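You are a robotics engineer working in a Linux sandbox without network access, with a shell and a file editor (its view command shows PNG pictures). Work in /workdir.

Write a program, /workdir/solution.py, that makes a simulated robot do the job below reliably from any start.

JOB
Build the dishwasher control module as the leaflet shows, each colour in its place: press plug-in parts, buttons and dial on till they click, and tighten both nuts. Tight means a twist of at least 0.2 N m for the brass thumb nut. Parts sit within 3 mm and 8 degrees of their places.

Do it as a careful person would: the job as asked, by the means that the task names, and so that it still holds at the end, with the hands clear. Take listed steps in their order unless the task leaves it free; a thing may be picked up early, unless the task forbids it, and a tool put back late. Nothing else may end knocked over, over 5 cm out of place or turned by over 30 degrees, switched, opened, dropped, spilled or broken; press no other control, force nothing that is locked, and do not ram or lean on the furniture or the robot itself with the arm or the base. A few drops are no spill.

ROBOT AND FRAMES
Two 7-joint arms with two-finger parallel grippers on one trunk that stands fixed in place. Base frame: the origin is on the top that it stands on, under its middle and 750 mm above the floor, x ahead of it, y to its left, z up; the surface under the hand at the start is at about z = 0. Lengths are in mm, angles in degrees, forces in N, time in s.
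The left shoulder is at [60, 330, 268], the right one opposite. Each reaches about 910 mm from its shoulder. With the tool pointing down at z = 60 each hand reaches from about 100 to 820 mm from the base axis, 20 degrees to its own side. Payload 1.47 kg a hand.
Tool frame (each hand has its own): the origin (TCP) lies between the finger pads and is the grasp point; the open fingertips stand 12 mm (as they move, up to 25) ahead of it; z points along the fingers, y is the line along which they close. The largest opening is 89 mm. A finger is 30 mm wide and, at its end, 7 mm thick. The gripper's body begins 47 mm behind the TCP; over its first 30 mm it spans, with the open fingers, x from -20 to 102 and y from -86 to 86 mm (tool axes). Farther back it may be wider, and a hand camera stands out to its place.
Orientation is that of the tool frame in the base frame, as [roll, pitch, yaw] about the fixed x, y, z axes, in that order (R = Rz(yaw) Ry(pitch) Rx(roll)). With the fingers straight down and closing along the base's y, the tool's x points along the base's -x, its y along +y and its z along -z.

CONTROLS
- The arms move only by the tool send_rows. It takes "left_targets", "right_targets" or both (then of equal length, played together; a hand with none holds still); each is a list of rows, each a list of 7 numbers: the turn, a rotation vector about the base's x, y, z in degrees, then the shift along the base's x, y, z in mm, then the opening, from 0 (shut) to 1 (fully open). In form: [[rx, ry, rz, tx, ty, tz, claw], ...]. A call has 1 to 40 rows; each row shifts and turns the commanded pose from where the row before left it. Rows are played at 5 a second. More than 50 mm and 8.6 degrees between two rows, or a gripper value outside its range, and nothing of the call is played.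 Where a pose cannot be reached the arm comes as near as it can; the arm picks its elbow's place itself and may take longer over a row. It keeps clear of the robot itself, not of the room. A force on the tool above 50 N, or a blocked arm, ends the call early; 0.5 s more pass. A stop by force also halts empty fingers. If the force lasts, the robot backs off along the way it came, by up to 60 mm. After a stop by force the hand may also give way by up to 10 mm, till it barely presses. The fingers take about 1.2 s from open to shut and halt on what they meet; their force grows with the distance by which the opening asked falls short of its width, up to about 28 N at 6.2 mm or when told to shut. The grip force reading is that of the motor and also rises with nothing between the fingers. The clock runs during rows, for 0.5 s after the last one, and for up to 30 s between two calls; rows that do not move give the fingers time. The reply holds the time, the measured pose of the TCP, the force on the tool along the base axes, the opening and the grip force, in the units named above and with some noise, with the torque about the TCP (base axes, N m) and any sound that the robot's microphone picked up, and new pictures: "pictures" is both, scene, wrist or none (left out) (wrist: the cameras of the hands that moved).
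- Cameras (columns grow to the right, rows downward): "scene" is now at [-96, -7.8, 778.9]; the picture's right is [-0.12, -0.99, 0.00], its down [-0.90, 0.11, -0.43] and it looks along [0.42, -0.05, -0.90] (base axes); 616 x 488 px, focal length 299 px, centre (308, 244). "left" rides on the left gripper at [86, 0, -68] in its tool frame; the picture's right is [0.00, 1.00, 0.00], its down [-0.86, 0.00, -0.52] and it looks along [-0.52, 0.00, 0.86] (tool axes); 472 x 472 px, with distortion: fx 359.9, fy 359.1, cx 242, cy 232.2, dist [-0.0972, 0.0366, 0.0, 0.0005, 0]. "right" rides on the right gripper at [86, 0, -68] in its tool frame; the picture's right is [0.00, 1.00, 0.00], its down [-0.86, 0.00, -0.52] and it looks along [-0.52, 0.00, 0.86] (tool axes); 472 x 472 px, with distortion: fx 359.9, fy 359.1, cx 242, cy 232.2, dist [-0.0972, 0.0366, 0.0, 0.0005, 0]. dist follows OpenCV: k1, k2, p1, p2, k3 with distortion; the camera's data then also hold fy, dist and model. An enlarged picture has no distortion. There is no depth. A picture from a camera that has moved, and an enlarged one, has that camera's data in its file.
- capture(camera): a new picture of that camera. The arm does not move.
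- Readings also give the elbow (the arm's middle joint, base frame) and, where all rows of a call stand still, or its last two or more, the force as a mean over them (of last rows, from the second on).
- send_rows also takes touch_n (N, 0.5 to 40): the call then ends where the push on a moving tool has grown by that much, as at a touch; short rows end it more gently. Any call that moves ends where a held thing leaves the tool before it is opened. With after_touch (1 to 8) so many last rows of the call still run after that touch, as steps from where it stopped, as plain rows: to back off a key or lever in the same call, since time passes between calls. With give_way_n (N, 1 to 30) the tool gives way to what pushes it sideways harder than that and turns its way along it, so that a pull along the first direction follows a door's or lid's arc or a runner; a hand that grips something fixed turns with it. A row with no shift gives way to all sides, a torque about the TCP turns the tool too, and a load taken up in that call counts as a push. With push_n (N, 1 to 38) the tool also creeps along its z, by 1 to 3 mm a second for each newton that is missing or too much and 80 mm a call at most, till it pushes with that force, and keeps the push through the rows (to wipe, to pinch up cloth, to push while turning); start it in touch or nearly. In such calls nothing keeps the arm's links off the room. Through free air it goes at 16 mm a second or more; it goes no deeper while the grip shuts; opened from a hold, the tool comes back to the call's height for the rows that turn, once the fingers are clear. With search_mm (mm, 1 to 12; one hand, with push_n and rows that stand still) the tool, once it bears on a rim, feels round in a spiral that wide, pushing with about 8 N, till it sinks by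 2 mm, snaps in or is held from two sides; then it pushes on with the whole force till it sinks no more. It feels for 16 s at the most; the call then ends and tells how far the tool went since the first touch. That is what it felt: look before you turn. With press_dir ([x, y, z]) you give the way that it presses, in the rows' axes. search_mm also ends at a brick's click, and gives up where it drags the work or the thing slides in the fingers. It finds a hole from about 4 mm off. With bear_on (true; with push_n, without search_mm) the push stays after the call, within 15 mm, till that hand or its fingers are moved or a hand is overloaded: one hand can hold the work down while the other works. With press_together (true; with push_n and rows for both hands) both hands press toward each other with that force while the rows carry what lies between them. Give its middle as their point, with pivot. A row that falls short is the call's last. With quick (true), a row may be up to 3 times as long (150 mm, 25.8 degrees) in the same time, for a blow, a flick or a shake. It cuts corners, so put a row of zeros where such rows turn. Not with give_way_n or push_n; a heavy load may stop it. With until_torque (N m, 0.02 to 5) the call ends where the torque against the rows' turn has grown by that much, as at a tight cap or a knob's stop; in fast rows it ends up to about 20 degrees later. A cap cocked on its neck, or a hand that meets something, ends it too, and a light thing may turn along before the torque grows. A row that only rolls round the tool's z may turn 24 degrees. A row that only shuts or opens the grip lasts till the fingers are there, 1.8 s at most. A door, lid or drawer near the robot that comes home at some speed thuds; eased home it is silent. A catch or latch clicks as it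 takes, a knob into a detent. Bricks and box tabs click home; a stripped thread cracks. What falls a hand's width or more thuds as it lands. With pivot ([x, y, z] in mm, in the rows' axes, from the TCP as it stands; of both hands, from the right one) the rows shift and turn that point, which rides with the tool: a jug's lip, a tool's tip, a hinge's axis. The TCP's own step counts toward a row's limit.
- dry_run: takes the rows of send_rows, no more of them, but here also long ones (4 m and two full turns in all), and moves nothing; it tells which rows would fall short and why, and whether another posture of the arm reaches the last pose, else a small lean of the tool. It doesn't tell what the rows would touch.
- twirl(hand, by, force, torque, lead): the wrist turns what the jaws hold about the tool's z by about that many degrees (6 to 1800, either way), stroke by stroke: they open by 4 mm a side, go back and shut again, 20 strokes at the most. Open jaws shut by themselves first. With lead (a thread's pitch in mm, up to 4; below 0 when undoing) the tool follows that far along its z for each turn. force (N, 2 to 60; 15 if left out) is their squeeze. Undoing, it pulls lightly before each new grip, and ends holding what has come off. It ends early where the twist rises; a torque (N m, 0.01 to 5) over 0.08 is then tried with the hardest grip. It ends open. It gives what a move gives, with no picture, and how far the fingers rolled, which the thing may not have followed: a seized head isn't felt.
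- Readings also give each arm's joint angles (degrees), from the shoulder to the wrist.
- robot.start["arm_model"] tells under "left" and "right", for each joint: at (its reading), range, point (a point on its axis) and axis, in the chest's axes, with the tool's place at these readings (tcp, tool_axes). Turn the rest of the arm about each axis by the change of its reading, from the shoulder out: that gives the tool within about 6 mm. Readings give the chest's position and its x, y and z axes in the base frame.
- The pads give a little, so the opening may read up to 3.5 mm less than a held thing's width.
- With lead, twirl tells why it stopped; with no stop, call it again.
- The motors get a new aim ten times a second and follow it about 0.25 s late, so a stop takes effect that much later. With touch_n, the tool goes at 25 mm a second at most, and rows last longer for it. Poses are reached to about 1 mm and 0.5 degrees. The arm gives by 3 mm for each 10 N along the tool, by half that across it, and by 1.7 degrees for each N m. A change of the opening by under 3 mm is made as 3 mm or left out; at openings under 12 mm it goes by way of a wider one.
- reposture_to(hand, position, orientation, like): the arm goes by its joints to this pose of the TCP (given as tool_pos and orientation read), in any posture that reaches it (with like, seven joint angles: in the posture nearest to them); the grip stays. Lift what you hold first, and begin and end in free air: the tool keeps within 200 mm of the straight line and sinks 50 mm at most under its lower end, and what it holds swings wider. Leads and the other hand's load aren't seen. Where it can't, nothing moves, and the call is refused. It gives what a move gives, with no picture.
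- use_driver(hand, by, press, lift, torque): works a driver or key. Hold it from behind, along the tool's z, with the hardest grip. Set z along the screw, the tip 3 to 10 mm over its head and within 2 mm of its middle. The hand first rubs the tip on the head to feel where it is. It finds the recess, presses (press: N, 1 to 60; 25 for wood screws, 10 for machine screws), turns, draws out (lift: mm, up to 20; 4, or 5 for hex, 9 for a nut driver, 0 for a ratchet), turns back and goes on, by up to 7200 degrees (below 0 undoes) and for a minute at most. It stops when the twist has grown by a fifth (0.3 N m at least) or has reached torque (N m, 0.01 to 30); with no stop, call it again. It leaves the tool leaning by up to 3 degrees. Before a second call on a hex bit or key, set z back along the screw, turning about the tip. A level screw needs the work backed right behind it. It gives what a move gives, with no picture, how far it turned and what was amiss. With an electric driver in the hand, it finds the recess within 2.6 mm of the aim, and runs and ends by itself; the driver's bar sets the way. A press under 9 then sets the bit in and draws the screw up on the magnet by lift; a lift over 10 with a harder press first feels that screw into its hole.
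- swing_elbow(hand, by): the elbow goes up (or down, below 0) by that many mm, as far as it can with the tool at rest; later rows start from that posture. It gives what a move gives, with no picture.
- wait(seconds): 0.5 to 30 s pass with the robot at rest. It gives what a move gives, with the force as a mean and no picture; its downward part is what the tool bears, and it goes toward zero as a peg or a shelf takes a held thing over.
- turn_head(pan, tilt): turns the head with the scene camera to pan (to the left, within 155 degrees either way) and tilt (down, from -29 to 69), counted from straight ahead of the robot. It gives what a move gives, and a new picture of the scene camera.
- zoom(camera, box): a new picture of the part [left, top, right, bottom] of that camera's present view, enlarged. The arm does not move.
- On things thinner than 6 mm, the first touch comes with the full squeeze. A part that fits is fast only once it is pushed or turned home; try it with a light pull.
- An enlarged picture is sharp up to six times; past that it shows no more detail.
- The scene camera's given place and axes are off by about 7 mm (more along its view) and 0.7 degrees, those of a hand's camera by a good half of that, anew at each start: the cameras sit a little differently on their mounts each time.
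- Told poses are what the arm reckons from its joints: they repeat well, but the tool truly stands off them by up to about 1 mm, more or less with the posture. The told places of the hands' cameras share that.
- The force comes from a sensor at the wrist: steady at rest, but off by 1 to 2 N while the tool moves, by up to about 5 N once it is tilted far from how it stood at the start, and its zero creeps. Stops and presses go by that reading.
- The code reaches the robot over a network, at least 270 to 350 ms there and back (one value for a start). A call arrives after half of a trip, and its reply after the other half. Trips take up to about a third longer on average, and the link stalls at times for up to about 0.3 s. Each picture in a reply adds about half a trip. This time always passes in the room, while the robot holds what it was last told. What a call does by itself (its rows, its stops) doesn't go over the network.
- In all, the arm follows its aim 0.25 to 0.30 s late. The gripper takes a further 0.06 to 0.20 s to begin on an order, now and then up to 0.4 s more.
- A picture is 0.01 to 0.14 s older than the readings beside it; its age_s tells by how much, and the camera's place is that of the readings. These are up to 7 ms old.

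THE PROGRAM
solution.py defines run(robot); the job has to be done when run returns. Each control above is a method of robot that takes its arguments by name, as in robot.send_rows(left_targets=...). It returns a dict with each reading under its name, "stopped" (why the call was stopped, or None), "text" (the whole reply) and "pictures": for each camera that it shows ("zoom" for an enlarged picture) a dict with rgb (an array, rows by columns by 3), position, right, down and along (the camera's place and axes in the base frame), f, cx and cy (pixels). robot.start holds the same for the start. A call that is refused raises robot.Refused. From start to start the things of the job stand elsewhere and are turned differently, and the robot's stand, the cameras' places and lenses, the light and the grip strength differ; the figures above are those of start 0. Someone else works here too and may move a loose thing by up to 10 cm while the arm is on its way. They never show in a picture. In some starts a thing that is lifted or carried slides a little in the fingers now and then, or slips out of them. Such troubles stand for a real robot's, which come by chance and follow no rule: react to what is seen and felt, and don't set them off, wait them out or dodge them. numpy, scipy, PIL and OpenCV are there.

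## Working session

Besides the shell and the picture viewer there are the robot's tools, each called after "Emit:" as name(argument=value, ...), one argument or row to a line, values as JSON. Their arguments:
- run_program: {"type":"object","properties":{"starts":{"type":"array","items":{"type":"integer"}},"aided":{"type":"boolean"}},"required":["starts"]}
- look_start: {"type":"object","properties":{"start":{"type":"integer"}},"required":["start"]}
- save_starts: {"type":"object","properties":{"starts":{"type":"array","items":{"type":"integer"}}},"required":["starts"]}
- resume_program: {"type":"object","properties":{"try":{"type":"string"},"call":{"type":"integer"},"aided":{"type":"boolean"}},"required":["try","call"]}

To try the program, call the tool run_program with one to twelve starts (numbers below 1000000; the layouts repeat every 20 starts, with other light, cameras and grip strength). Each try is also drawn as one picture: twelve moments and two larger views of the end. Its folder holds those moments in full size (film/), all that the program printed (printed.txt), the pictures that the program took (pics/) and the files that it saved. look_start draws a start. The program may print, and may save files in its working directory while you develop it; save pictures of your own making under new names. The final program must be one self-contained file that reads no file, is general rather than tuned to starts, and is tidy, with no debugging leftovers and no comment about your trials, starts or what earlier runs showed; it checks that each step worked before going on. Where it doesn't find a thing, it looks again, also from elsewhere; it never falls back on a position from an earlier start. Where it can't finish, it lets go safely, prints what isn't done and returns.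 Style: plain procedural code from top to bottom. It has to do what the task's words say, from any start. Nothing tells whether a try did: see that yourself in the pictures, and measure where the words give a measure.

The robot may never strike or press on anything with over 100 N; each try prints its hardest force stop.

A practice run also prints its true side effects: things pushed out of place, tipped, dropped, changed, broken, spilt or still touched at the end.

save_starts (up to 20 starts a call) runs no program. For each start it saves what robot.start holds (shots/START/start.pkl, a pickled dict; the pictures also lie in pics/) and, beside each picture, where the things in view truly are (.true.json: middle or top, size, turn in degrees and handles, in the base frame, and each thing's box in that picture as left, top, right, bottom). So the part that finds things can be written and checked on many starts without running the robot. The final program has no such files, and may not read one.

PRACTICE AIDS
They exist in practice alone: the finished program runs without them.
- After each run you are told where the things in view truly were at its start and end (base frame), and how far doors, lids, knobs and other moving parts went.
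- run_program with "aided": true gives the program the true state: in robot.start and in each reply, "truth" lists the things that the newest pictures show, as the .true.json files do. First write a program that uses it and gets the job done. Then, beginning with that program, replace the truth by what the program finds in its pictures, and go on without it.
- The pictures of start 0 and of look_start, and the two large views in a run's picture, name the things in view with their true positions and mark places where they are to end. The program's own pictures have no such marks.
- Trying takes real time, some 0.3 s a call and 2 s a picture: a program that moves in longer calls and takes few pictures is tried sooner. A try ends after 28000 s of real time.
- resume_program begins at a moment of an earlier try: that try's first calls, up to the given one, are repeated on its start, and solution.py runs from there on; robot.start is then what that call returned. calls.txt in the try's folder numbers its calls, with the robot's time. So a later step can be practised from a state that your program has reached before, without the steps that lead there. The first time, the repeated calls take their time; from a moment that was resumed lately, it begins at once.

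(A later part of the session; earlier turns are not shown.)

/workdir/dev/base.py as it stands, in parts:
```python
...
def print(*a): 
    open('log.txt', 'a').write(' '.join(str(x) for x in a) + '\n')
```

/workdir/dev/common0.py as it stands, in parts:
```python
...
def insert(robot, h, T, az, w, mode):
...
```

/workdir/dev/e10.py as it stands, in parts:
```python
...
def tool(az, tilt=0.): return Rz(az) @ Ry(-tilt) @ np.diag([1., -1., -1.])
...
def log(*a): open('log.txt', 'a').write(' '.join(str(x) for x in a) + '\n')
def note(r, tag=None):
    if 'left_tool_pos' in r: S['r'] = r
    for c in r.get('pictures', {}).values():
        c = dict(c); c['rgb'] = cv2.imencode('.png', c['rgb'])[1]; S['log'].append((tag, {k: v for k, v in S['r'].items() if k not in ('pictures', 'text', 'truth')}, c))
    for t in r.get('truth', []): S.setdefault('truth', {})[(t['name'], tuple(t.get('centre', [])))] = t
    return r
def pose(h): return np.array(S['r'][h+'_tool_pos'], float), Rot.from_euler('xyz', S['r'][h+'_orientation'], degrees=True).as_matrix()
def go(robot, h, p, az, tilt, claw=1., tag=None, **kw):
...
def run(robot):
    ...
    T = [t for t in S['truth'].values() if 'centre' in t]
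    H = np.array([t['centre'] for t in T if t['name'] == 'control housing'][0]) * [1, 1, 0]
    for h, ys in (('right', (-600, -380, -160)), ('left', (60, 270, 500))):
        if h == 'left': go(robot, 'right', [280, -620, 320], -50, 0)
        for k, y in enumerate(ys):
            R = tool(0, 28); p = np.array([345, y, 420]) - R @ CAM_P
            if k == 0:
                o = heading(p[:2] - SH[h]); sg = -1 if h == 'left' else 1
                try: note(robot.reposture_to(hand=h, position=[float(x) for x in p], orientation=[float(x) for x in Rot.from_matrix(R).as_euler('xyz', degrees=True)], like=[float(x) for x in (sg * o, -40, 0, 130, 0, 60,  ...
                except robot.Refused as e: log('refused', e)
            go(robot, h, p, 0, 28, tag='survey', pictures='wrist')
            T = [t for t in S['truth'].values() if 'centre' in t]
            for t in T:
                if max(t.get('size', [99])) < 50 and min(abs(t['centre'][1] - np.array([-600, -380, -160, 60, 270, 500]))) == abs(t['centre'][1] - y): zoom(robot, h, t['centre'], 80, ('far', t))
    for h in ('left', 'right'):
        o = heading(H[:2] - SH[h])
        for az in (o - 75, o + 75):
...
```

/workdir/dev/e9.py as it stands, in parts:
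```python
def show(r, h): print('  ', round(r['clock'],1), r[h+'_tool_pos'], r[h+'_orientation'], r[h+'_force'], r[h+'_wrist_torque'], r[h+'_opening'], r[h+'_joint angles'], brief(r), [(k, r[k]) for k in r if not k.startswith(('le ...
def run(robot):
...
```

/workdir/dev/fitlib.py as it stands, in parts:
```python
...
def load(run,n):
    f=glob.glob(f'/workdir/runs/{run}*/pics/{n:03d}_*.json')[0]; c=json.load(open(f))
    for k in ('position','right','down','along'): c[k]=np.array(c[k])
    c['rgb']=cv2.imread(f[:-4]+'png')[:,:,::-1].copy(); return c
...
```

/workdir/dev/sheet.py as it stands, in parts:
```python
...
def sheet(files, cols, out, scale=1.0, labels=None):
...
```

```bash
cd /workdir; cut -c1-200 runs/012_start4/log.txt | head -16; grep -h -E 'short|refused|stopped' runs/012_start*/log.txt | cut -c1-330; cat > dev/ld.py <<'E'
import pickle,cv2,glob,numpy as np
def loadrun(run):
    L,T=pickle.load(open(glob.glob(f'/workdir/runs/{run}/log.pkl')[0],'rb'))
    for tag,r,c in L: c['rgb']=cv2.imdecode(c['rgb'],1)
    return L,T
E
python3 - <<'E'
import sys; sys.path.insert(0,'/workdir/dev')
from ld import *; from sheet import sheet
ims=[]
for s in (4,5,7):
    L,T=loadrun(f'012_start{s}')
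    ims+=[c['rgb'][:,:,::-1] for tag,r,c in L if tag=='survey']
sheet(ims,6,'/workdir/dev/s1.png',.66)
E
```

```text
left 1.6 [186. 710. 330.] 180 0 err [0.1 0.2 0.1] [-73.8, -15.2, 1.9, 115.9, 0.5, 79.3, 107.9] None 0.54 
right 4.3 [ 320. -330.  330.] 180 0 err [-0.1 -0.1  0. ] [-108.4, 65.2, 143.4, 132.9, -34.0, 104.4, -135.2] None 0.68 
right 10.5 [ 300. -600.  320.] 0 28 err [-0.4  0.7  0.1] [-42.5, -37.6, -15.3, 141.0, 15.8, 60.3, -62.1] None 1.7 
right 13.2 [ 300. -380.  320.] 0 28 err [ 0.1 -0.3 -1. ] [-37.6, -75.7, 8.9, 158.6, 24.6, 73.7, -35.8] None 0.67 
right 20.0 [ 300. -160.  320.] 0 28 err [0.4 0.1 0.3] [-27.9, -87.6, 38.4, 148.4, 45.7, 84.3, -6.6] None 0.93 
right 25.5 [ 280. -620.  320.] -50 0 err [-0.5  0.1  0. ] [-70.2, -23.2, 14.2, 123.7, 5.4, 78.9, -8.2] None 0.88 
left 30.7 [300.  60. 320.] 0 28 err [0.3 0.8 0.7] [42.1, -37.7, 15.5, 141.0, -15.6, 60.2, 61.8] None 0.62 
left 33.4 [300. 270. 320.] 0 28 err [-0.5 -0.7 -0.5] [37.7, -73.9, -7.1, 158.1, -23.1, 73.0, 36.6] None 1.07 
left 37.9 [300. 500. 320.] 0 28 err [0.1 0.5 0.1] [27.7, -87.6, -38.7, 148.4, -45.4, 84.0, 6.5] None 0.91 
left 47.4 [169.  58. 223.] -143 15 err [ 0.6 -1.  -0.4] [111.0, -54.4, -44.9, 151.1, -23.4, 67.9, -56.3] None 0.87 
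left 52.9 [171.  59. 223.] 7 15 err [ 0.9 -0.6  0. ] [65.5, -38.3, 11.3, 152.1, -8.8, 63.7, 85.3] None 1.16 
left 59.9 [282. 624. 103.] 216 0 err [-0.1 -0.2 -1.6] [-16.3, -8.9, -37.1, 148.0, -8.7, 39.2, 169.8] None 1.3 
left 70.0 [299. 492. 114.] -90 0 err [-1.5 -1.1 -0.9] [28.6, -55.5, -64.4, 158.3, -54.1, 66.2, -82.5] None 1.03 
left 72.6 [299. 440. 114.] -90 0 err [0.5 0.1 0.6] [31.5, -56.0, -59.0, 162.2, -50.7, 66.5, -75.5] None 0.65 
left 80.5 [315. 546. 114.] 135 0 err [-1.1  1.4  0.3] [-5.0, -19.2, -36.7, 153.4, -16.7, 43.2, 107.2] None 0.83 
left 88.3 [347. 470. 112.] -90 0 err [-0.8 -0.6 -0.4] [38.9, -43.0, -66.3, 153.7, -47.7, 57.2, -79.7] None 0.83 
left 46.8 [ 248. -158.  223.] 6 15 err [0.2 0.7 0.8] [175.4, -27.5, -92.2, 114.4, -45.6, 63.1, 76.5] None 1.5 left hand would fall short: row 16, 17, 18, 19 (row 16: joint 1 at its end (1 is at the shoulder); short by 1.0 mm and 8.0 degrees; another posture of the arm reaches the last pose)
left 45.2 [ 275. -156.  223.] 9 15 err [2.7 0.2 0.3] [175.4, -32.1, -92.6, 112.2, -50.6, 66.1, 79.1] None 1.28 left hand would fall short: row 16, 17, 18, 19 (row 16: joint 1 at its end (1 is at the shoulder); short by 1.0 mm and 8.0 degrees; another posture of the arm reaches the last pose)
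```

View /workdir/dev/s1.png

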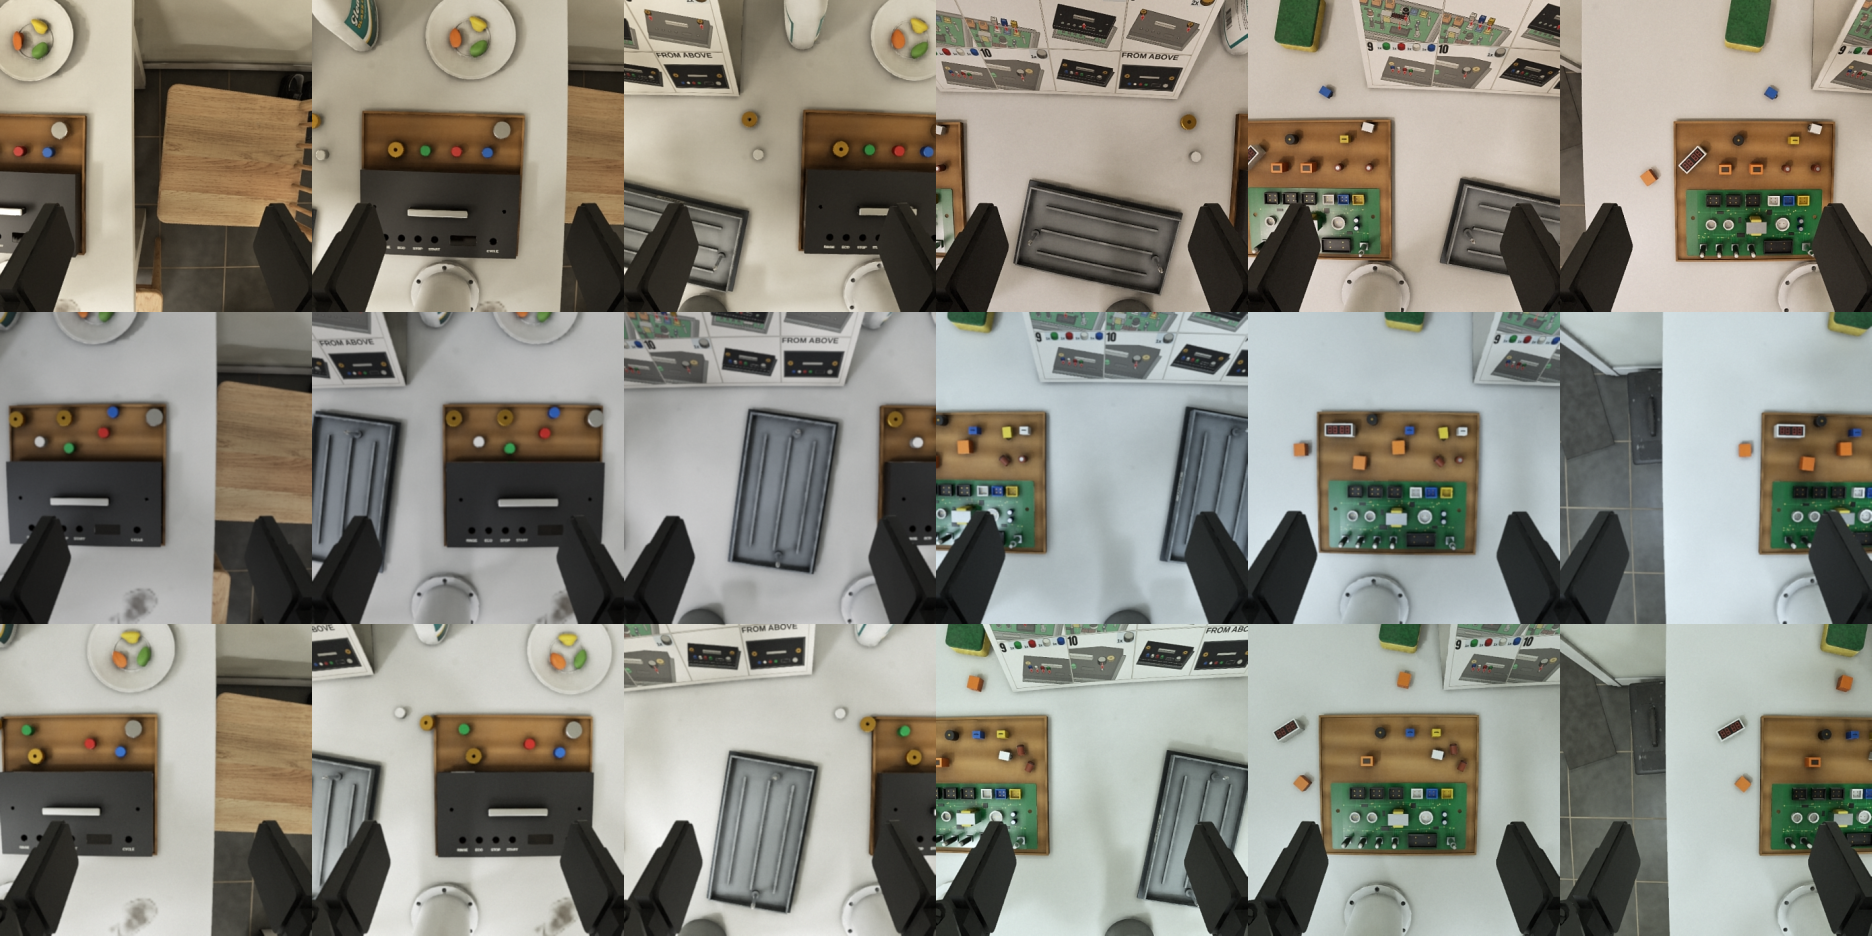

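```bash
cd /workdir; grep -A14 'def model' dev/fb.py dev/fh2.py | cut -d- -f2- | cut -c1-210 | head -44; python3 - <<'E'
import sys,pickle; sys.path.insert(0,'/workdir/dev')
from ld import *; from sheet import sheet
for f in ('pb','ph2','pf'): print({k:round(float(v),2) for k,v in pickle.load(open(f'/workdir/dev/{f}.pkl','rb')).items() if k[0]!='m' or len(k)>2})
ims=[]
for s in (3,7,5):
    L,T=loadrun(f'012_start{s}')
    ims+=[c['rgb'][:,:,::-1][60:412,60:412] for tag,r,c in L if tag and tag[0]=='near']
sheet(ims[:40],10,'/workdir/dev/s1.png',.55)
E
```

```text
dev/fb.py:def model(p,eye):
    E=[rect(0,0,p['t'],240,120,40,20,.04)]; so=[]
    E+=[circ(s*p['hx'],p['hy'],p['t'],p['hr'],10) for s in (-1,1)]
    for k in range(3):
        E+=[rect(p[f'r{k}'],p['ry'],p['rh'],p['rw'],p['rd']),rect(p[f'c{k}'],p['cy'],p['ch'],p['cw'],p['cd']),rect(p[f'c{k}'],p['cy'],p['cih'],p['ciw'],p['cid'],3),rect(p[f'c{k}'],p['cy'],p['t'],p['cw'],p['cd']
        so+=[(p[f'r{k}'],p['ry'],p['rw'],p['rd'],0,p['rh']),(p[f'c{k}'],p['cy'],p['cw'],p['cd'],0,p['dz'])]
        for sx in (-1,1):
            so+=[(p[f'c{k}']+sx*(p['cw']/2-.6),p['cy'],1.2,p['cd'],0,p['ch']),(p[f'c{k}'],p['cy']+sx*(p['cd']/2-.6),p['cw'],1.2,0,p['ch'])]
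            for sy in (-1,1):
                E+=[circ(p[f'c{k}']+3.5*sx,p['cy']+3*sy,p['dz'],1,4)]
    for x,y,r,h in ((p['f0'],p['fy'],p['fr'],p['fh']),(p['f1'],p['fy'],p['fr'],p['fh']),(p['bx'],p['by'],p['br'],p['bh'])):
        E+=[circ(x,y,h,r,24),circ(x,y,p['t'],r,12)]; so+=[(x,y,r,0,h)]
    E+=[rect(p['dx'],p['dy'],p['dh'],p['dw'],p['dd'],10,6),rect(p['tx'],p['ty'],p['th'],p['tw'],p['td'],10,6)]
    so+=[(p['dx'],p['dy'],p['dw'],p['dd'],0,p['dh']),(p['tx'],p['ty'],p['tw'],p['td'],0,p['th'])]
    for k in range(4):
-
dev/fh2.py:def model(p,eye):
    E=[rect(0,0,p['t'],264,144,30,18,.03),rect(0,0,0,264,144,20,12,.03),rect(p['wx'],p['wy'],p['t'],p['ww'],p['wd'],6,3),rect(p['gx'],p['gy'],p['gh'],p['gw'],p['gd'],14,4)]
    E+=[circ(s*p['hx'],p['hy'],p['t'],p['hr'],12) for s in (-1,1)]+[circ(p[f's{k}'],p['sy'],p['t'],p['sr'],16) for k in range(5)]
    return np.vstack(E),[(0,0,264,144,0,p['t']),(p['gx'],p['gy'],p['gw'],p['gd'],0,p['gh'])]
cams=[load('004',n) for n in (19,20)]+[load('006',n) for n in (64,65,69,70,74,75,78,79)]
groups=[0,0,1,1,2,2,3,3,4,4]
p=fit(model,par,['ox','oy','yaw','t'],cams,groups,[4,3,2],half=.5)
p=fit(model,p,list(p),cams,groups,[2,1.5,1,.7,.6],out=[2,4,7,8],half=.5)
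pickle.dump(p,open('pf.pkl','wb'))
a=cv2.imread('s1.png');b=cv2.imread('s2.png'); a=(255*(a/255.)**.6).astype(np.uint8)
cv2.imwrite('s1.png',np.vstack([a[:944],b[:944]]))
{'ox': 250.82, 'oy': 290.0, 'oz': 7.46, 'yaw': -90.05, 't': 2.0, 'hx': 107.98, 'hy': 9.99, 'hr': 3.49, 'r0': -71.53, 'r1': -37.53, 'r2': -3.52, 'ry': 42.46, 'rw': 24.23, 'rd': 20.21, 'rh': 9.96, 'c0': 32.01, 'c1': 58.02, 'c2': 84.0, 'cy': 42.0, 'cw': 19.18, 'cd': 17.18, 'ch': 10.04, 'f0': -75.97, 'f1': -45.96, 'fy': 0.0, 'fr': 9.09, 'fh': 10.0, 'bx': 48.02, 'by': -0.01, 'br': 11.88, 'bh': 10.07, 'dx': 41.58, 'dy': -41.56, 'dw': 50.17, 'dd': 24.28, 'dh': 9.96, 's0': -89.94, 's1': -61.96, 's2': -33.94, 's3': -5.97, 'sy': -41.96, 's4': 91.99, 'sr': 2.85, 'sh': 40.86, 'tx': -0.01, 'ty': 0.08, 'tw': 33.83, 'td': 19.91, 'th': 24.87, 'dz': 4.03, 'sR': 4.87, 'sH': 33.19, 'ciw': 14.85, 'cid': 12.86, 'cih': 8.75, 'capx': 80.01, 'capy0': 6.01, 'capy1': -7.98, 'caph': 12.14, 'capr': 3.5, 'qw': 11.89, 'qh': 6.7, 'kh': 42.03, 'kr': 3.04, 'kH': 31.44, 'kR': 5.01}
{'ox': 260.56, 'oy': -117.02, 'oz': -0.18, 'yaw': 144.17, 'bt': 6.0, 'ow': 264.18, 'od': 144.08, 'wh': 23.83, 'iw': 258.67, 'id': 138.48, 'rl': 199.87, 'rw': 3.81, 'rh': 17.84, 'ry': 42.08, 'hx': 108.21, 'hy': 10.01, 'br': 7.03, 'bh': 18.04, 'sr': 2.96, 'sh': 58.0, 'fl': 4.0, 'lw': 46.0, 'lz0': 7.0, 'lz1': 19.0, 'tr': 2.0}
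{'ox': 276.13, 'oy': -476.52, 'oz': 8.32, 'yaw': -88.53, 't': 25.51, 'hx': 108.0, 'hy': 9.97, 'hr': 3.44, 's0': -90.01, 's1': -62.0, 's2': -33.99, 's3': -6.01, 's4': 91.99, 'sy': -41.99, 'sr': 6.34, 'wx': 41.97, 'wy': -41.83, 'ww': 43.95, 'wd': 17.54, 'gx': 0.09, 'gy': 8.15, 'gw': 95.08, 'gd': 11.38, 'gh': 40.01}
```

View /workdir/dev/s1.png

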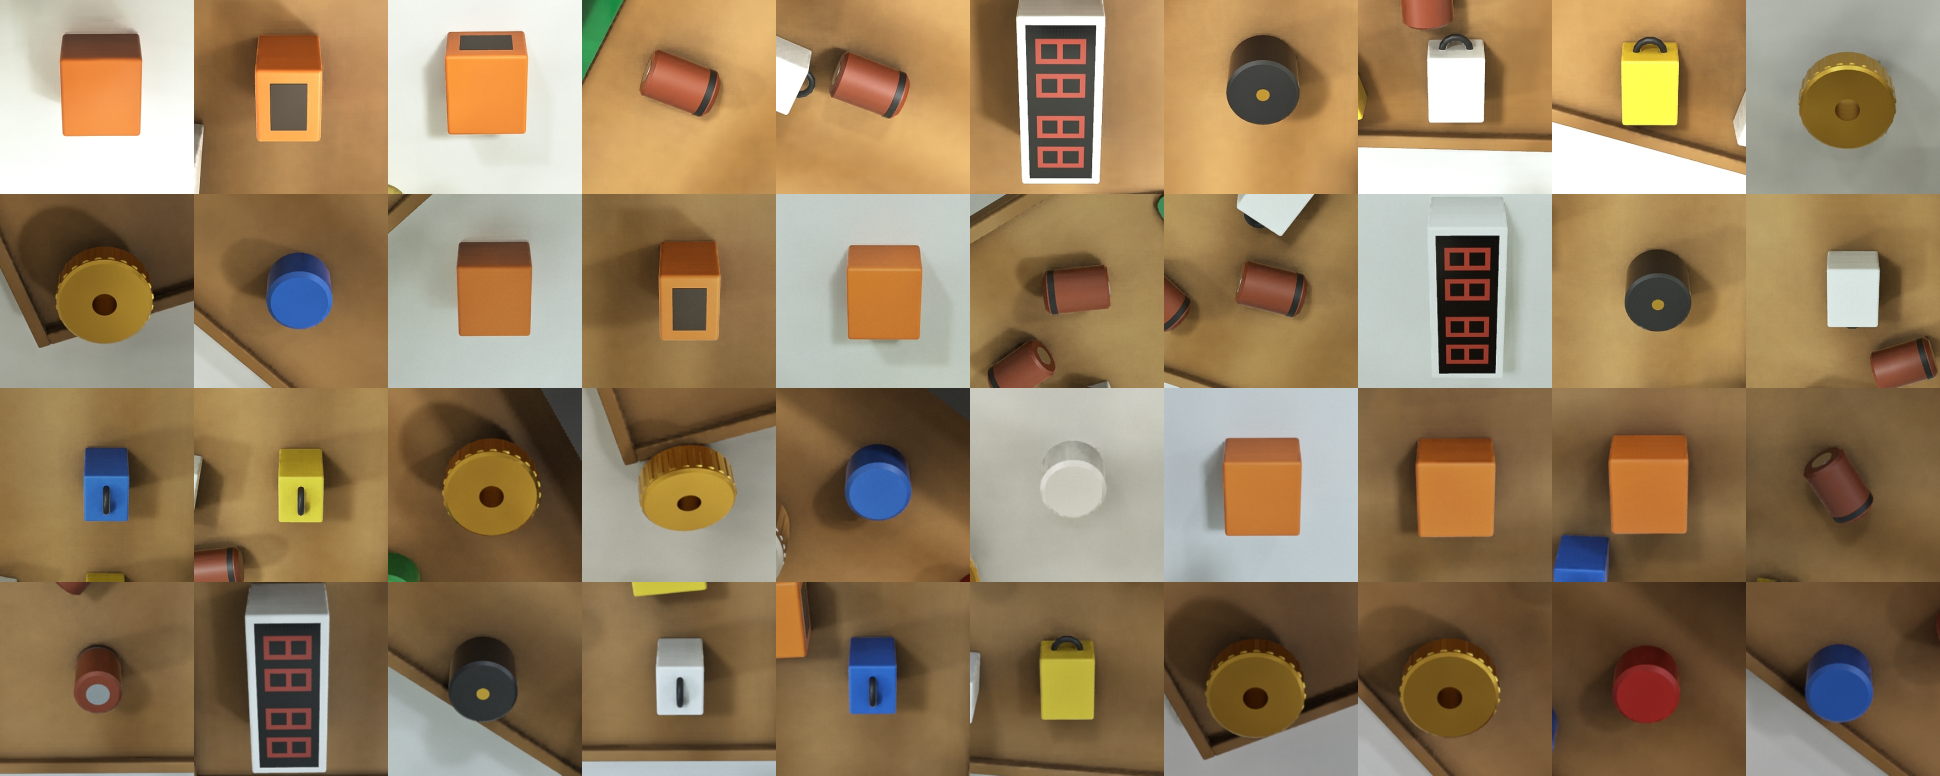

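```bash
mkdir -p /workdir/dev/sol; cd /workdir/dev/sol; cat > a_model.py <<'E'
"""Builds the dishwasher control module in the order of its leaflet.

Things are found with the hand cameras by fitting their edges. Lengths are in mm, angles in
degrees, and a pose is a 4 x 4 matrix in the base frame.
"""
import cv2
import numpy as np
from scipy.spatial.transform import Rotation


# ---------------------------------------------------------------------------------------------
# The kit
# ---------------------------------------------------------------------------------------------

def box(x, y, width, depth, low, high):
    """An upright block; with low equal to high, a flat rectangular mark."""
    return x, y, width, depth, low, high, False


def disc(x, y, radius, low, high):
    """An upright cylinder; with low equal to high, a flat round mark."""
    return x, y, 2 * radius, 2 * radius, low, high, True


# Small parts about their middles. "marked" is the end (1 top, -1 bottom) that bears a mark or a
# hole, "bare" is how much of the lower end the fingers leave free.
PARTS = {
    "relay": dict(size=(20, 16, 22), marked=1, bare=8, solids=[box(0, 0, 19.7, 15.7, -10.8, 10.8)]),
    "fuse": dict(size=(12, 12, 18), marked=1, bare=8, solids=[disc(0, 0, 6, -8.7, 8.7)]),
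    "buzzer": dict(size=(18, 18, 17), marked=1, bare=8, solids=[disc(0, 0, 9, -8.2, 8.2)]),
    "display": dict(size=(46, 20, 22), marked=1, bare=8, solids=[box(0, 0, 45.7, 19.7, -10.8, 10.8)]),
    "plug": dict(size=(14, 12, 18), marked=1, bare=8, solids=[box(0, 0, 13.8, 11.8, -8.9, 8.9)]),
    "nut": dict(size=(26, 26, 15), marked=0, bare=3,
                solids=[disc(0, 0, 12.7, -2.5, 6.7), disc(0, 0, 3.2, 7.5, 7.5), disc(0, 0, 8, -7.5, -2.5)]),
    "cap": dict(size=(18, 18, 13), marked=-1, bare=3, solids=[disc(0, 0, 9, -6.2, 5.8)]),
    "dial": dict(size=(28, 28, 18), marked=-1, bare=3, solids=[disc(0, 0, 13.8, -8.7, 8.2)]),
}

# The leaflet's steps: a part's name, and where its foot is to stand in the housing's frame.
PLUG_INS = [("relay", -72, 42, 22), ("relay", -38, 42, 22), ("relay", -4, 42, 22),
            ("fuse", -76, 0, 22), ("fuse", -46, 0, 22), ("buzzer", 48, 0, 22), ("display", 42, -42, 22),
            ("white plug", 32, 42, 22), ("blue plug", 58, 42, 22), ("yellow plug", 84, 42, 22)]
NUTS = [("nut", -108, 10, 50), ("nut", 108, 10, 50)]
KNOBS = [("blue cap", -90, -42, 50.5), ("white cap", -62, -42, 50.5), ("red cap", -34, -42, 50.5),
         ("green cap", -6, -42, 50.5), ("dial", 92, -42, 50.5)]

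# Colour ranges: hue (degrees), saturation, brightness (0 to 255).
COLOURS = {
    "relay": ((10, 42), (.45, 1), (70, 255)), "fuse": ((-12, 26), (.35, 1), (35, 255)),
    "buzzer": ((-180, 180), (0, .5), (0, 105)), "display": ((-180, 180), (0, .6), (0, 255)),
    "nut": ((25, 62), (.3, 1), (50, 255)), "dial": ((-180, 180), (0, .35), (45, 255)),
    "white": ((-180, 180), (0, .28), (106, 255)), "blue": ((-165, -115), (.4, 1), (50, 255)),
    "yellow": ((44, 75), (.45, 1), (80, 255)), "red": ((-18, 14), (.55, 1), (60, 255)),
    "green": ((95, 170), (.35, 1), (45, 255)),
}


def socket(name, x, y):
    width, depth, _ = PARTS[name.split()[-1]]["size"]
    is_round = width == depth
    return [(x, y, width + 5.4 + .6 * is_round, depth + 5.4 + .6 * is_round, 2, 10, is_round)]


# Large things about the middles of their undersides. Those that are carried have a "grip": its
# place, the heading of the camera beside it, its width, and a "seat" height in the housing.
STUDS = [(x, y) for _, x, y, _ in NUTS]
STEMS = [(x, y) for _, x, y, _ in KNOBS]
LARGE = {
    "housing": dict(size=(280, 160), solids=(
        [box(0, 0, 280, 160, 0, 6)]
        + [box(0, y, 264, 2.8, 6, 24) for y in (-70.6, 70.6)]
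        + [box(x, 0, 2.8, 144, 6, 24) for x in (-130.6, 130.6)]
        + [box(0, y, 200, 4, 6, 18) for y in (-42, 0, 42)]
        + [disc(x, y, 7, 6, 18) for x, y in STUDS] + [disc(x, y, 3, 18, 58) for x, y in STUDS])),
    "board": dict(size=(240, 120), grip=(0, 0, 10), heading=90, width=34, seat=18, solids=(
        [box(0, 0, 240, 120, 0, 2), box(0, 0, 34, 20, 2, 25), box(0, 0, 18, 28, 2, 21)]
        + [solid for name, x, y, _ in PLUG_INS for solid in socket(name, x, y)]
        + [disc(x, y, 3.5, 2, 2) for x, y in STUDS] + [disc(80, y, 3.5, 2, 12) for y in (6, -8)]
        + [box(x, y, 12, 12, 2, 6.7) for x, y in STEMS] + [disc(x, y, 5, 6.7, 31.5) for x, y in STEMS]
        + [disc(x, y, 3, 31.5, 42 if x > 0 else 39) for x, y in STEMS])),
    "fascia": dict(size=(264, 144), grip=(0, 8, 29), heading=0, width=12, seat=24, solids=(
        [box(0, 0, 264, 144, 0, 26), box(0, 8, 95.5, 11.6, 34, 41), box(42, -42, 44, 18, 26, 26)]
        + [disc(x, y, 3.5, 26, 26) for x, y in STUDS] + [disc(x, y, 6.4, 26, 26) for x, y in STEMS])),
    "tray": dict(size=(280, 250), solids=(
        [box(0, 0, 280, 250, 0, 8)]
        + [box(0, y, 280, 5, 8, 11) for y in (-122.5, 122.5)]
        + [box(x, 0, 5, 250, 8, 11) for x in (-137.5, 137.5)])),
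}
TRAY_TOP = 8
THREAD_PITCH = 1.0

# ---------------------------------------------------------------------------------------------
# The robot, and what the program knows as it goes
# ---------------------------------------------------------------------------------------------

HANDS = ("left", "right")
FULL_OPENING = 88.7
CAMERA_PLACE = np.array([86.4, 0, -67.5])
CAMERA_AXES = np.array([[0, 1, 0], [-.857, 0, -.5153], [-.5153, 0, .857]]).T

STATE = {}


class Setback(Exception):
    """A step went wrong in a way that looking again and retrying may mend."""


# ---------------------------------------------------------------------------------------------
# Geometry
# ---------------------------------------------------------------------------------------------

def turn(axis, angle):
    pose = np.eye(4)
    pose[:3, :3] = Rotation.from_euler(axis, angle, degrees=True).as_matrix()
    return pose


def shift(x, y, z):
    pose = np.eye(4)
    pose[:3, 3] = x, y, z
    return pose


def inverse(pose):
    return np.linalg.inv(pose)


def carry(pose, points):
    return np.asarray(points, float) @ pose[:3, :3].T + pose[:3, 3]


def nudged(pose, step, axes):
    """The pose shifted by step[:3] and turned about its own origin by step[3:], along these axes."""
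    moved = pose.copy()
    moved[:3, :3] = Rotation.from_rotvec(axes @ step[3:], degrees=True).as_matrix() @ pose[:3, :3]
    moved[:3, 3] += axes @ step[:3]
    return moved


def wrap(angle):
    return (angle + 180) % 360 - 180


def heading(vector):
    return np.degrees(np.arctan2(vector[1], vector[0]))


def lean_of(pose):
    """The angle between a thing's own z and the vertical."""
    return np.degrees(np.arccos(np.clip(pose[2, 2], -1, 1)))


def apart(pose, other):
    return np.linalg.norm(pose[:3, 3] - other[:3, 3])


def pointing(azimuth, tilt=0):
    """The tool's attitude: fingers down, camera toward the azimuth, camera side raised by the tilt."""
    return turn("z", azimuth) @ turn("y", -tilt) @ turn("x", 180)


def azimuth_of(tool):
    return heading(tool[:3, 1]) + 90


def tilt_of(tool):
    return np.degrees(np.arctan2(tool[2, 0], -tool[2, 2]))


def tip_length(opening):
    """How far the fingertips stand ahead of the TCP."""
    return 25.4 - 9.5 * ((opening - 18) / 70.7) ** 2


def spec_of(name):
    return LARGE[name] if name in LARGE else PARTS[name.split()[-1]]


def is_round(name):
    return spec_of(name)["solids"][0][6]


def make_shape(solids, spacing):
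    """Points and tangents along all edges of the solids."""
    points, tangents = [], []
    for x, y, width, depth, low, high, rounded in solids:
        ends = []
        corners = [(x + a * width / 2, y + b * depth / 2) for a, b in ((-1, -1), (1, -1), (1, 1), (-1, 1))]
        for z in {low, high}:
            if rounded:
                angles = np.linspace(0, 2 * np.pi, max(8, int(np.pi * width / spacing)), endpoint=False)
                cos, sin = np.cos(angles), np.sin(angles)
                points += list(np.c_[x + width / 2 * cos, y + width / 2 * sin, z + 0 * cos])
                tangents += list(np.c_[-sin, cos, 0 * cos])
            else:
                ends += [((*corners[k - 1], z), (*corners[k], z)) for k in range(4)]
        if not rounded:
            ends += [((*corner, low), (*corner, high)) for corner in corners]
        for start, end in np.array(ends, float):
            length = np.linalg.norm(end - start)
            count = int(length / spacing) if length > 4.5 else 0
            points += [start + (end - start) * (k + 1) / (count + 1) for k in range(count)]
            tangents += [(end - start) / max(length, 1)] * count
    return dict(solids=np.array(solids, float), points=np.array(points), tangents=np.array(tangents),
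                spacing=spacing)


def shape_of(name):
    spec = spec_of(name)
    if "shape" not in spec:
        spec["shape"] = make_shape(spec["solids"], 5 if name in LARGE else 1.5)
    return spec["shape"]


def hidden(points, eye, solids):
    """Which of the points the solids hide from the eye."""
    solids = solids[solids[:, 5] > solids[:, 4]]
    ray = (eye - points)[:, None] + 1e-9
    middle = np.c_[solids[:, :2], (solids[:, 4] + solids[:, 5]) / 2]
    half = np.c_[solids[:, 2:4], solids[:, 5] - solids[:, 4]] / 2 - .1
    offset = points[:, None] - middle
    first, second = (-half - offset) / ray, (half - offset) / ray
    enter, leave = np.minimum(first, second).max(2), np.maximum(first, second).min(2)
    a = (ray[..., :2] ** 2).sum(2)
    b = (ray[..., :2] * offset[..., :2]).sum(2)
    root = np.sqrt(np.maximum(b * b - a * ((offset[..., :2] ** 2).sum(2) - half[:, 0] ** 2), 0))
    rounded = solids[:, 6] > 0
    enter = np.where(rounded, np.maximum(enter, (-b - root) / a), enter)
    leave = np.where(rounded, np.minimum(leave, (-b + root) / a), leave)
    return (leave > np.maximum(enter, 0)).any(1)


E
cat > b_vision.py <<'E'
# ---------------------------------------------------------------------------------------------
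# Pictures, and fitting shapes to them
# ---------------------------------------------------------------------------------------------

def tool_pose(hand):
    reading = STATE["reading"]
    return shift(*reading[hand + "_tool_pos"]) @ turn("xyz", reading[hand + "_orientation"])


def opening_of(hand):
    return STATE["reading"][hand + "_opening"]


def make_view(hand, picture):
    """A picture with its camera, the hand that took it, and the slopes of its colours."""
    told = shift(*picture["position"])
    axes = np.column_stack([picture["right"], picture["down"], picture["along"]])
    told[:3, :3] = Rotation.from_matrix(axes).as_matrix()
    rgb = np.asarray(picture["rgb"], np.float32)
    smooth = cv2.GaussianBlur(16 * np.sqrt(rgb), (0, 0), .7 if "dist" in picture else 1.3)
    slope_u = cv2.Sobel(smooth, cv2.CV_32F, 1, 0, scale=1 / 8)
    slope_v = cv2.Sobel(smooth, cv2.CV_32F, 0, 1, scale=1 / 8)
    grain = np.percentile(np.sqrt((slope_u ** 2 + slope_v ** 2).sum(2)), 30)
    return dict(hand=hand, told=told, tool=tool_pose(hand), opening=opening_of(hand), rgb=rgb,
                focal=np.array([picture["f"], picture.get("fy", picture["f"])]),
                centre=np.array([picture["cx"], picture["cy"]]) - .5,
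                dist=np.array(picture.get("dist", np.zeros(5)), float),
                slope_u=slope_u, slope_v=slope_v, faint=.5 + 2.5 * grain, maps={})


def eye_of(view):
    return view["told"] @ STATE["mount"][view["hand"]]


def project(view, points):
    eye = eye_of(view)
    local = (np.asarray(points, float) - eye[:3, 3]) @ eye[:3, :3]
    flat = np.clip(local[..., :2] / np.maximum(local[..., 2:], 1), -2, 2)
    square = (flat ** 2).sum(-1, keepdims=True)
    stretch = 1 + view["dist"][0] * square + view["dist"][1] * square ** 2
    return view["centre"] + view["focal"] * flat * stretch


def on_level(view, pixel, z):
    """The point at height z that this pixel shows."""
    eye = eye_of(view)
    bent = (np.asarray(pixel, float) - view["centre"]) / view["focal"]
    flat = bent
    for _ in range(5):
        square = flat @ flat
        flat = bent / (1 + view["dist"][0] * square + view["dist"][1] * square ** 2)
    ray = eye[:3, :3] @ np.r_[flat, 1]
    return eye[:3, 3] + ray * (z - eye[2, 3]) / ray[2]


def pixels_per_mm(view, point):
    eye = eye_of(view)
    return view["focal"][0] / max((point - eye[:3, 3]) @ eye[:3, 2], 50)


def sample(image, pixels):
    pixels = np.asarray(pixels, np.float32)
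    grid = pixels.reshape(len(pixels), -1, 2)
    values = cv2.remap(image, grid, None, cv2.INTER_LINEAR, borderMode=cv2.BORDER_REPLICATE)
    return values.reshape(pixels.shape[:-1] + image.shape[2:])


def in_sight(view, points, border=3):
    """Which of the points lie in the picture and not behind the gripper."""
    pixels = project(view, points)
    inside = ((pixels > border) & (pixels < len(view["rgb"]) - 1 - border)).all(1)
    half, tip = view["opening"] / 2, tip_length(view["opening"])
    gripper = [box(0, 0, 56, 190, -100, -45)]
    for side in (-1, 1):
        gripper += [box(0, side * (half + 6.5), 31, 12, -20, tip + 1),
                    box(0, side * (half + 18), 40, 36, -60, tip - 34)]
    to_tool = inverse(view["tool"])
    return inside & ~hidden(carry(to_tool, points), carry(to_tool, eye_of(view)[:3, 3]), np.array(gripper, float))


def visible_edges(view, shape, pose):
    """The shape's edge points that the view shows, and their normals in the picture."""
    eye = carry(inverse(pose), eye_of(view)[:3, 3])
    points, tangents = [shape["points"]], [shape["tangents"]]
    for x, y, width, _, low, high, rounded in shape["solids"]:
        if rounded and high - low > 2 * shape["spacing"]:
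            heights = np.arange(low + shape["spacing"], high - 1, shape["spacing"])
            toward = np.arctan2(eye[1] - y, eye[0] - x)
            spread = np.arccos(min(1, width / 2 / (np.hypot(eye[0] - x, eye[1] - y) + 1e-6)))
            for angle in (toward - spread, toward + spread):
                foot = x + width / 2 * np.cos(angle), y + width / 2 * np.sin(angle), 0
                points.append(np.outer(heights, (0, 0, 1)) + foot)
                tangents.append(np.tile((0, 0, 1), (len(heights), 1)))
    points, tangents = np.vstack(points), np.vstack(tangents)
    seen = in_sight(view, carry(pose, points))
    seen[seen] = ~hidden(points[seen], eye, shape["solids"])
    points, tangents = points[seen], tangents[seen]
    along = project(view, carry(pose, points + .1 * tangents)) - project(view, carry(pose, points))
    return points, along[:, ::-1] * (-1, 1) / (np.linalg.norm(along, axis=1, keepdims=True) + 1e-9)


def edge_strength(view, across, along):
    """From 0 to 1: how clearly the colour changes across an edge rather than along it."""
    excess = np.maximum(np.sqrt((across ** 2).sum(-1)) - np.sqrt((along ** 2).sum(-1)), 0)
    return excess / (excess + view["faint"])


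def edge_maps(view, blur):
    """Edge strength for eight directions, spread over so many pixels."""
    if blur not in view["maps"]:
        maps = []
        for angle in np.arange(8) * np.pi / 8:
            cos, sin = float(np.cos(angle)), float(np.sin(angle))
            strength = edge_strength(view, cos * view["slope_u"] + sin * view["slope_v"],
                                     cos * view["slope_v"] - sin * view["slope_u"])
            spread = cv2.GaussianBlur(cv2.dilate(strength, np.ones((blur, blur))), (0, 0), blur / 3)
            maps.append(np.pad(spread[1:-1, 1:-1], 1, constant_values=.1))
        view["maps"][blur] = np.array(maps)
    return view["maps"][blur]


def best_placing(view, shape, guesses, span, step, axes):
    """Slides each guess over a grid along two axes; gives the pose that meets the most edges."""
    line = np.arange(-span, span + step / 2, step)
    grid = np.stack(np.meshgrid(line, line), -1).reshape(-1, 2).astype(np.float32)
    maps = edge_maps(view, 1 + 2 * int(step * pixels_per_mm(view, guesses[0][:3, 3]) / 2))
    best, best_pose = 0, guesses[0]
    for guess in guesses:
        points, normals = visible_edges(view, shape, guess)
        if len(points) < 20:
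            continue
        every = 1 + len(points) // 300
        points, normals = carry(guess, points[::every]), normals[::every]
        pixels = project(view, points)
        drift = np.array([(project(view, points + axis) - pixels).ravel() for axis in axes], np.float32)
        places = (pixels + .5).astype(np.float32) + (grid @ drift).reshape(len(grid), -1, 2)
        places = places.astype(int).clip(0, maps.shape[1] - 1)
        bins = np.round(np.arctan2(normals[:, 1], normals[:, 0]) / np.pi * 8).astype(int) % 8
        scores = maps[bins, places[..., 1], places[..., 0]].mean(1)
        if scores.max() > best:
            best, best_pose = scores.max(), shift(*(grid[scores.argmax()] @ axes)) @ guess
    return best_pose


def match_edges(view, shape, pose, reach):
    """Pairs the shape's visible edge points with the picture's edges within reach (mm) of them."""
    points, normals = visible_edges(view, shape, pose)
    if len(points) < 20:
        return None
    scale = pixels_per_mm(view, carry(pose, points.mean(0)))
    reach = max(reach * scale, 1.5)
    offsets = np.linspace(-reach - 1, reach + 1, 2 * int(2 * reach + 2) + 1)
    pixels = project(view, carry(pose, points))
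    line = pixels[:, None] + offsets[:, None] * normals[:, None]
    slope_u, slope_v = sample(view["slope_u"], line), sample(view["slope_v"], line)
    cos, sin = normals[:, :1, None], normals[:, 1:, None]
    across, along = cos * slope_u + sin * slope_v, cos * slope_v - sin * slope_u
    steep, strength = np.linalg.norm(across, axis=2), edge_strength(view, across, along)[:, 1:-1]
    before, here, after = steep[:, :-2], steep[:, 1:-1], steep[:, 2:]
    merit = (here >= before) & (here > after)
    merit = merit * strength * np.sqrt(here) * np.exp(-(offsets[1:-1] / reach) ** 2)
    pick = np.arange(len(points)), merit.argmax(1)
    between = .5 * (before - after)[pick] / np.minimum((before - 2 * here + after)[pick], -1e-6)
    miss = offsets[1:-1][pick[1]] + between.clip(-1, 1) * (offsets[1] - offsets[0])
    return dict(points=points, normals=normals, pixels=pixels + miss[:, None] * normals, miss=miss,
                strength=strength[pick] * (merit[pick] > 0), reach=reach, scale=scale)


def edge_equations(view, pose, pairs):
    """The weighted misses of paired edges, the points, and how moving a point changes its miss."""
    points = carry(pose, pairs["points"])
    pixels = project(view, points)
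    miss = ((pairs["pixels"] - pixels) * pairs["normals"]).sum(1)
    slope = np.stack([((project(view, points + .1 * axis) - pixels) * pairs["normals"]).sum(1) / .1
                      for axis in np.eye(3)], 1)
    weight = pairs["strength"] / np.sqrt(1 + (3 * miss / pairs["reach"]) ** 2) / 2
    return miss * weight, points, slope * weight[:, None]


def motion_columns(points, slope, origin, axes):
    return np.c_[slope @ axes, np.radians(np.cross(points - origin, slope) @ axes)]


def fit_quality(pairs):
    """From 0 to 1: the share of a shape's edges that the picture shows just where they belong."""
    if pairs is None:
        return 0
    tolerance = max(.6 * pairs["scale"], 1.2)
    return np.mean(pairs["strength"] * np.exp(-(pairs["miss"] / tolerance) ** 2))


def refine(view, shape, pose, slack, axes=np.eye(3), reaches=(1.6, 1.2, .8, .8)):
    """Fits a nearly right pose, free by the slack in six directions; gives its quality and the pose."""
    slack, total = np.array(slack, float) + 1e-4, np.zeros(6)
    for reach in reaches:
        pairs = match_edges(view, shape, pose, reach)
        if pairs is None:
            return 0, pose
        for _ in range(2):
            miss, points, slope = edge_equations(view, pose, pairs)
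            columns = motion_columns(points, slope, pose[:3, 3], axes)
            step = np.linalg.solve(columns.T @ columns + np.diag(slack ** -2), columns.T @ miss - total / slack ** 2)
            pose, total = nudged(pose, step, axes), total + step
    return fit_quality(match_edges(view, shape, pose, reaches[-1])), pose


def fit_flat(view, shape, guess, span, angles=(0,), step=1., slack=(9, 9, 0, 0, 0, 5)):
    """Fits a shape that rests at a known height, within span of the guess and at one of these turns."""
    guesses = [nudged(guess, np.r_[0, 0, 0, 0, 0, angle], np.eye(3)) for angle in angles]
    pose = best_placing(view, shape, guesses, span, step, np.eye(3)[:2])
    return refine(view, shape, pose, slack, reaches=(1.6 * step, 1.2, .8, .8))


def calibrate(hand, views, shape, poses):
    """Works out how a hand's camera sits on its mount from several views of one thing."""
    pairs = [match_edges(view, shape, pose, 1.2) for view, pose in zip(views, poses)]
    pose, total = poses[-1], np.zeros(12)
    slack = np.array([30, 30, 1e-3, 1e-3, 1e-3, 10, 3, 3, 3, .4, .4, .4])
    for round_ in range(16):
        if round_ in (10, 13):
            pairs = [match_edges(view, shape, pose, 1.) for view in views]
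        normal, pull = np.diag(slack ** -2), -total / slack ** 2
        for view, pair in zip(views, pairs):
            miss, points, slope = edge_equations(view, pose, dict(pair, reach=pair["reach"] + 30 * .5 ** round_))
            eye = eye_of(view)
            columns = np.c_[motion_columns(points, slope, pose[:3, 3], np.eye(3)),
                            -motion_columns(points, slope, eye[:3, 3], eye[:3, :3])]
            normal, pull = normal + columns.T @ columns, pull + columns.T @ miss
        step = np.linalg.solve(normal, pull)
        pose, total = nudged(pose, step[:6], np.eye(3)), total + step
        STATE["mount"][hand] = STATE["mount"][hand] @ nudged(np.eye(4), step[6:], np.eye(3))
    return min(fit_quality(match_edges(view, shape, pose, .8)) for view in views), pose


E
cd /workdir; cat > dev/off.py <<'E'
import sys,glob,time,pickle; sys.path.insert(0,'/workdir/dev')
for f in sorted(glob.glob('/workdir/dev/sol/[a-y]_*.py')): exec(compile(open(f).read(),f,'exec'))
from ld import loadrun; from sheet import sheet
np.set_printoptions(precision=2,suppress=True,linewidth=200)
def reset(): STATE.update(mount={h:np.eye(4) for h in HANDS},things=[],trays=[])
def V(r,c):
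    STATE['reading']=r
    h=min(HANDS,key=lambda h:np.linalg.norm(np.array(r[h+'_tool_pos'])-c['position']))
    return make_view(h,c)
def draw(v,shape,pose,txt='',k=1):
    im=cv2.resize(v['rgb'][:,:,::-1].astype(np.uint8),None,fx=k,fy=k); P,_=visible_edges(v,shape,pose)
    for u,w in (project(v,carry(pose,P))+.5)*k-.5: cv2.circle(im,(int(u*16),int(w*16)),18,(255,0,255),-1,cv2.LINE_AA,4)
    cv2.putText(im,txt,(5,24),0,.8,(0,0,255),2); return im
def tw(T): return np.r_[T[:3,3],Rotation.from_matrix(T[:3,:3]).as_rotvec(degrees=True)]
E
cat > dev/t4.py <<'E'
exec(open('/workdir/dev/off.py').read())
M={}
for s in range(10):
    reset(); L,T=loadrun(f'012_start{s}'); t=[t for t in T if t['name']=='control housing'][0]
    G=shift(*t['centre'][:2],0)@turn('z',t['yaw']); sh=shape_of('housing')
    for h in HANDS:
        t0=time.time()
        vs=[v for v in (V(r,c) for tag,r,c in L if tag in('survey','calib')) if v['hand']==h and in_sight(v,carry(G,sh['points'])).mean()>.6]
        fs=[fit_flat(v,sh,G,10,(-2,-1,0,1,2),1.5,(9,9,3,.5,.5,5)) for v in vs]
        q,p=calibrate(h,vs,sh,[f[1] for f in fs])
        print(s,h,np.array([f[0] for f in fs]),round(q,2),tw(STATE['mount'][h]),'err',tw(inverse(G)@p)[[0,1,5]],p[:2,3],round(time.time()-t0,1))
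    M[s]=dict(STATE['mount'])
pickle.dump(M,open('/workdir/dev/mounts.pkl','wb'))
E
python3 dev/t4.py
```

```text
0 left [0.63 0.66 0.61] 0.63 [ 0.65  1.89 -2.39  0.18 -0.12 -0.79] err [-0.5   0.37  1.21] [ 261.18 -117.59] 0.7
0 right [0.69 0.53 0.7 ] 0.52 [-1.85  0.25 -0.15  0.23  0.85 -1.09] err [0.15 2.75 1.56] [ 259.26 -119.13] 0.7
1 left [0.67 0.68 0.69] 0.68 [-2.98  3.61  1.01  0.03 -0.28 -0.13] err [-0.04  0.01  0.44] [ 257.96 -116.98] 0.6
1 right [0.57 0.49 0.61] 0.54 [ 2.56 -0.63 -1.18  0.09 -0.28  0.57] err [ 0.81 -1.78 -0.3 ] [ 258.25 -118.94] 0.6
2 left [0.67 0.66] 0.66 [ 1.69  0.61 -0.13  0.4   0.06 -0.02] err [-0.37  0.08 -0.24] [ 247.38 -158.05] 0.5
2 right [0.55 0.46 0.47] 0.46 [ 5.47  0.78 -2.26 -0.03  0.05  0.47] err [-0.62  2.27 -0.74] [ 247.81 -160.21] 0.6
3 left [0.68 0.55 0.53] 0.53 [ 3.62  5.73  4.77  0.13 -0.53 -0.72] err [1.13 1.39 0.87] [219.33 -86.2 ] 0.6
3 right [0.61 0.64 0.58] 0.64 [-3.13  0.28 -2.96 -0.07 -0.22  0.33] err [ 0.4  -1.06 -0.42] [216.92 -85.35] 0.6
4 left [0.67 0.69 0.63] 0.63 [-0.86  1.42  0.44  0.45 -0.12 -0.4 ] err [ 0.18 -0.23  0.66] [170.27  59.13] 0.6
4 right [0.69 0.73] 0.69 [-1.42 -0.2   0.26 -0.18 -0.1   0.  ] err [ 0.6  -0.16  0.28] [170.3   59.55] 0.4
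5 left [0.67 0.6 ] 0.6 [ 0.64 -0.    0.09  0.36  0.01 -0.01] err [-0.28  1.17  0.43] [ 274.09 -157.2 ] 0.4
5 right [0.64 0.62 0.62] 0.6 [ 2.79 -1.77 -0.25  0.01 -0.33  0.5 ] err [ 0.95  1.04 -0.03] [ 272.9  -156.88] 0.6
6 left [0.63 0.64 0.68] 0.62 [-3.04  1.47  0.29  0.07 -0.26 -0.06] err [ 0.28 -0.61  0.36] [251.07 -55.67] 0.6
6 right [0.71 0.69 0.68] 0.68 [ 2.01 -0.19  0.06  0.04 -0.04 -0.26] err [-0.16 -0.92  0.13] [250.56 -55.82] 0.6
7 left [0.67 0.65 0.68] 0.62 [-2.86  2.33  0.37  0.07 -0.31 -0.52] err [ 0.21 -1.7   0.24] [ 219.09 -114.29] 0.6
7 right [0.68 0.64 0.63] 0.61 [-1.45  2.4  -0.12  0.22  0.17  0.28] err [-1.08 -1.18 -0.46] [ 220.27 -115.02] 0.6
8 left [0.63 0.66 0.66] 0.63 [ 0.49  0.06  0.18  0.03 -0.07  0.45] err [ 0.7  -1.18 -0.44] [ 273.39 -107.32] 0.6
8 right [0.52 0.61 0.56] 0.49 [ 7.16 -3.85 -0.54  0.35 -0.7   1.91] err [ 1.71  0.54 -1.98] [ 274.79 -105.89] 0.6
9 left [0.63 0.64 0.64] 0.62 [ 0.55 -0.18 -0.74  0.22 -0.09 -0.06] err [-0.7  -1.    0.13] [180.86 -87.58] 0.6
9 right [0.63 0.63 0.66] 0.6 [ 0.77  1.5   0.78 -0.14  0.31  0.02] err [-0.14 -0.2   0.3 ] [181.77 -87.92] 0.6
```

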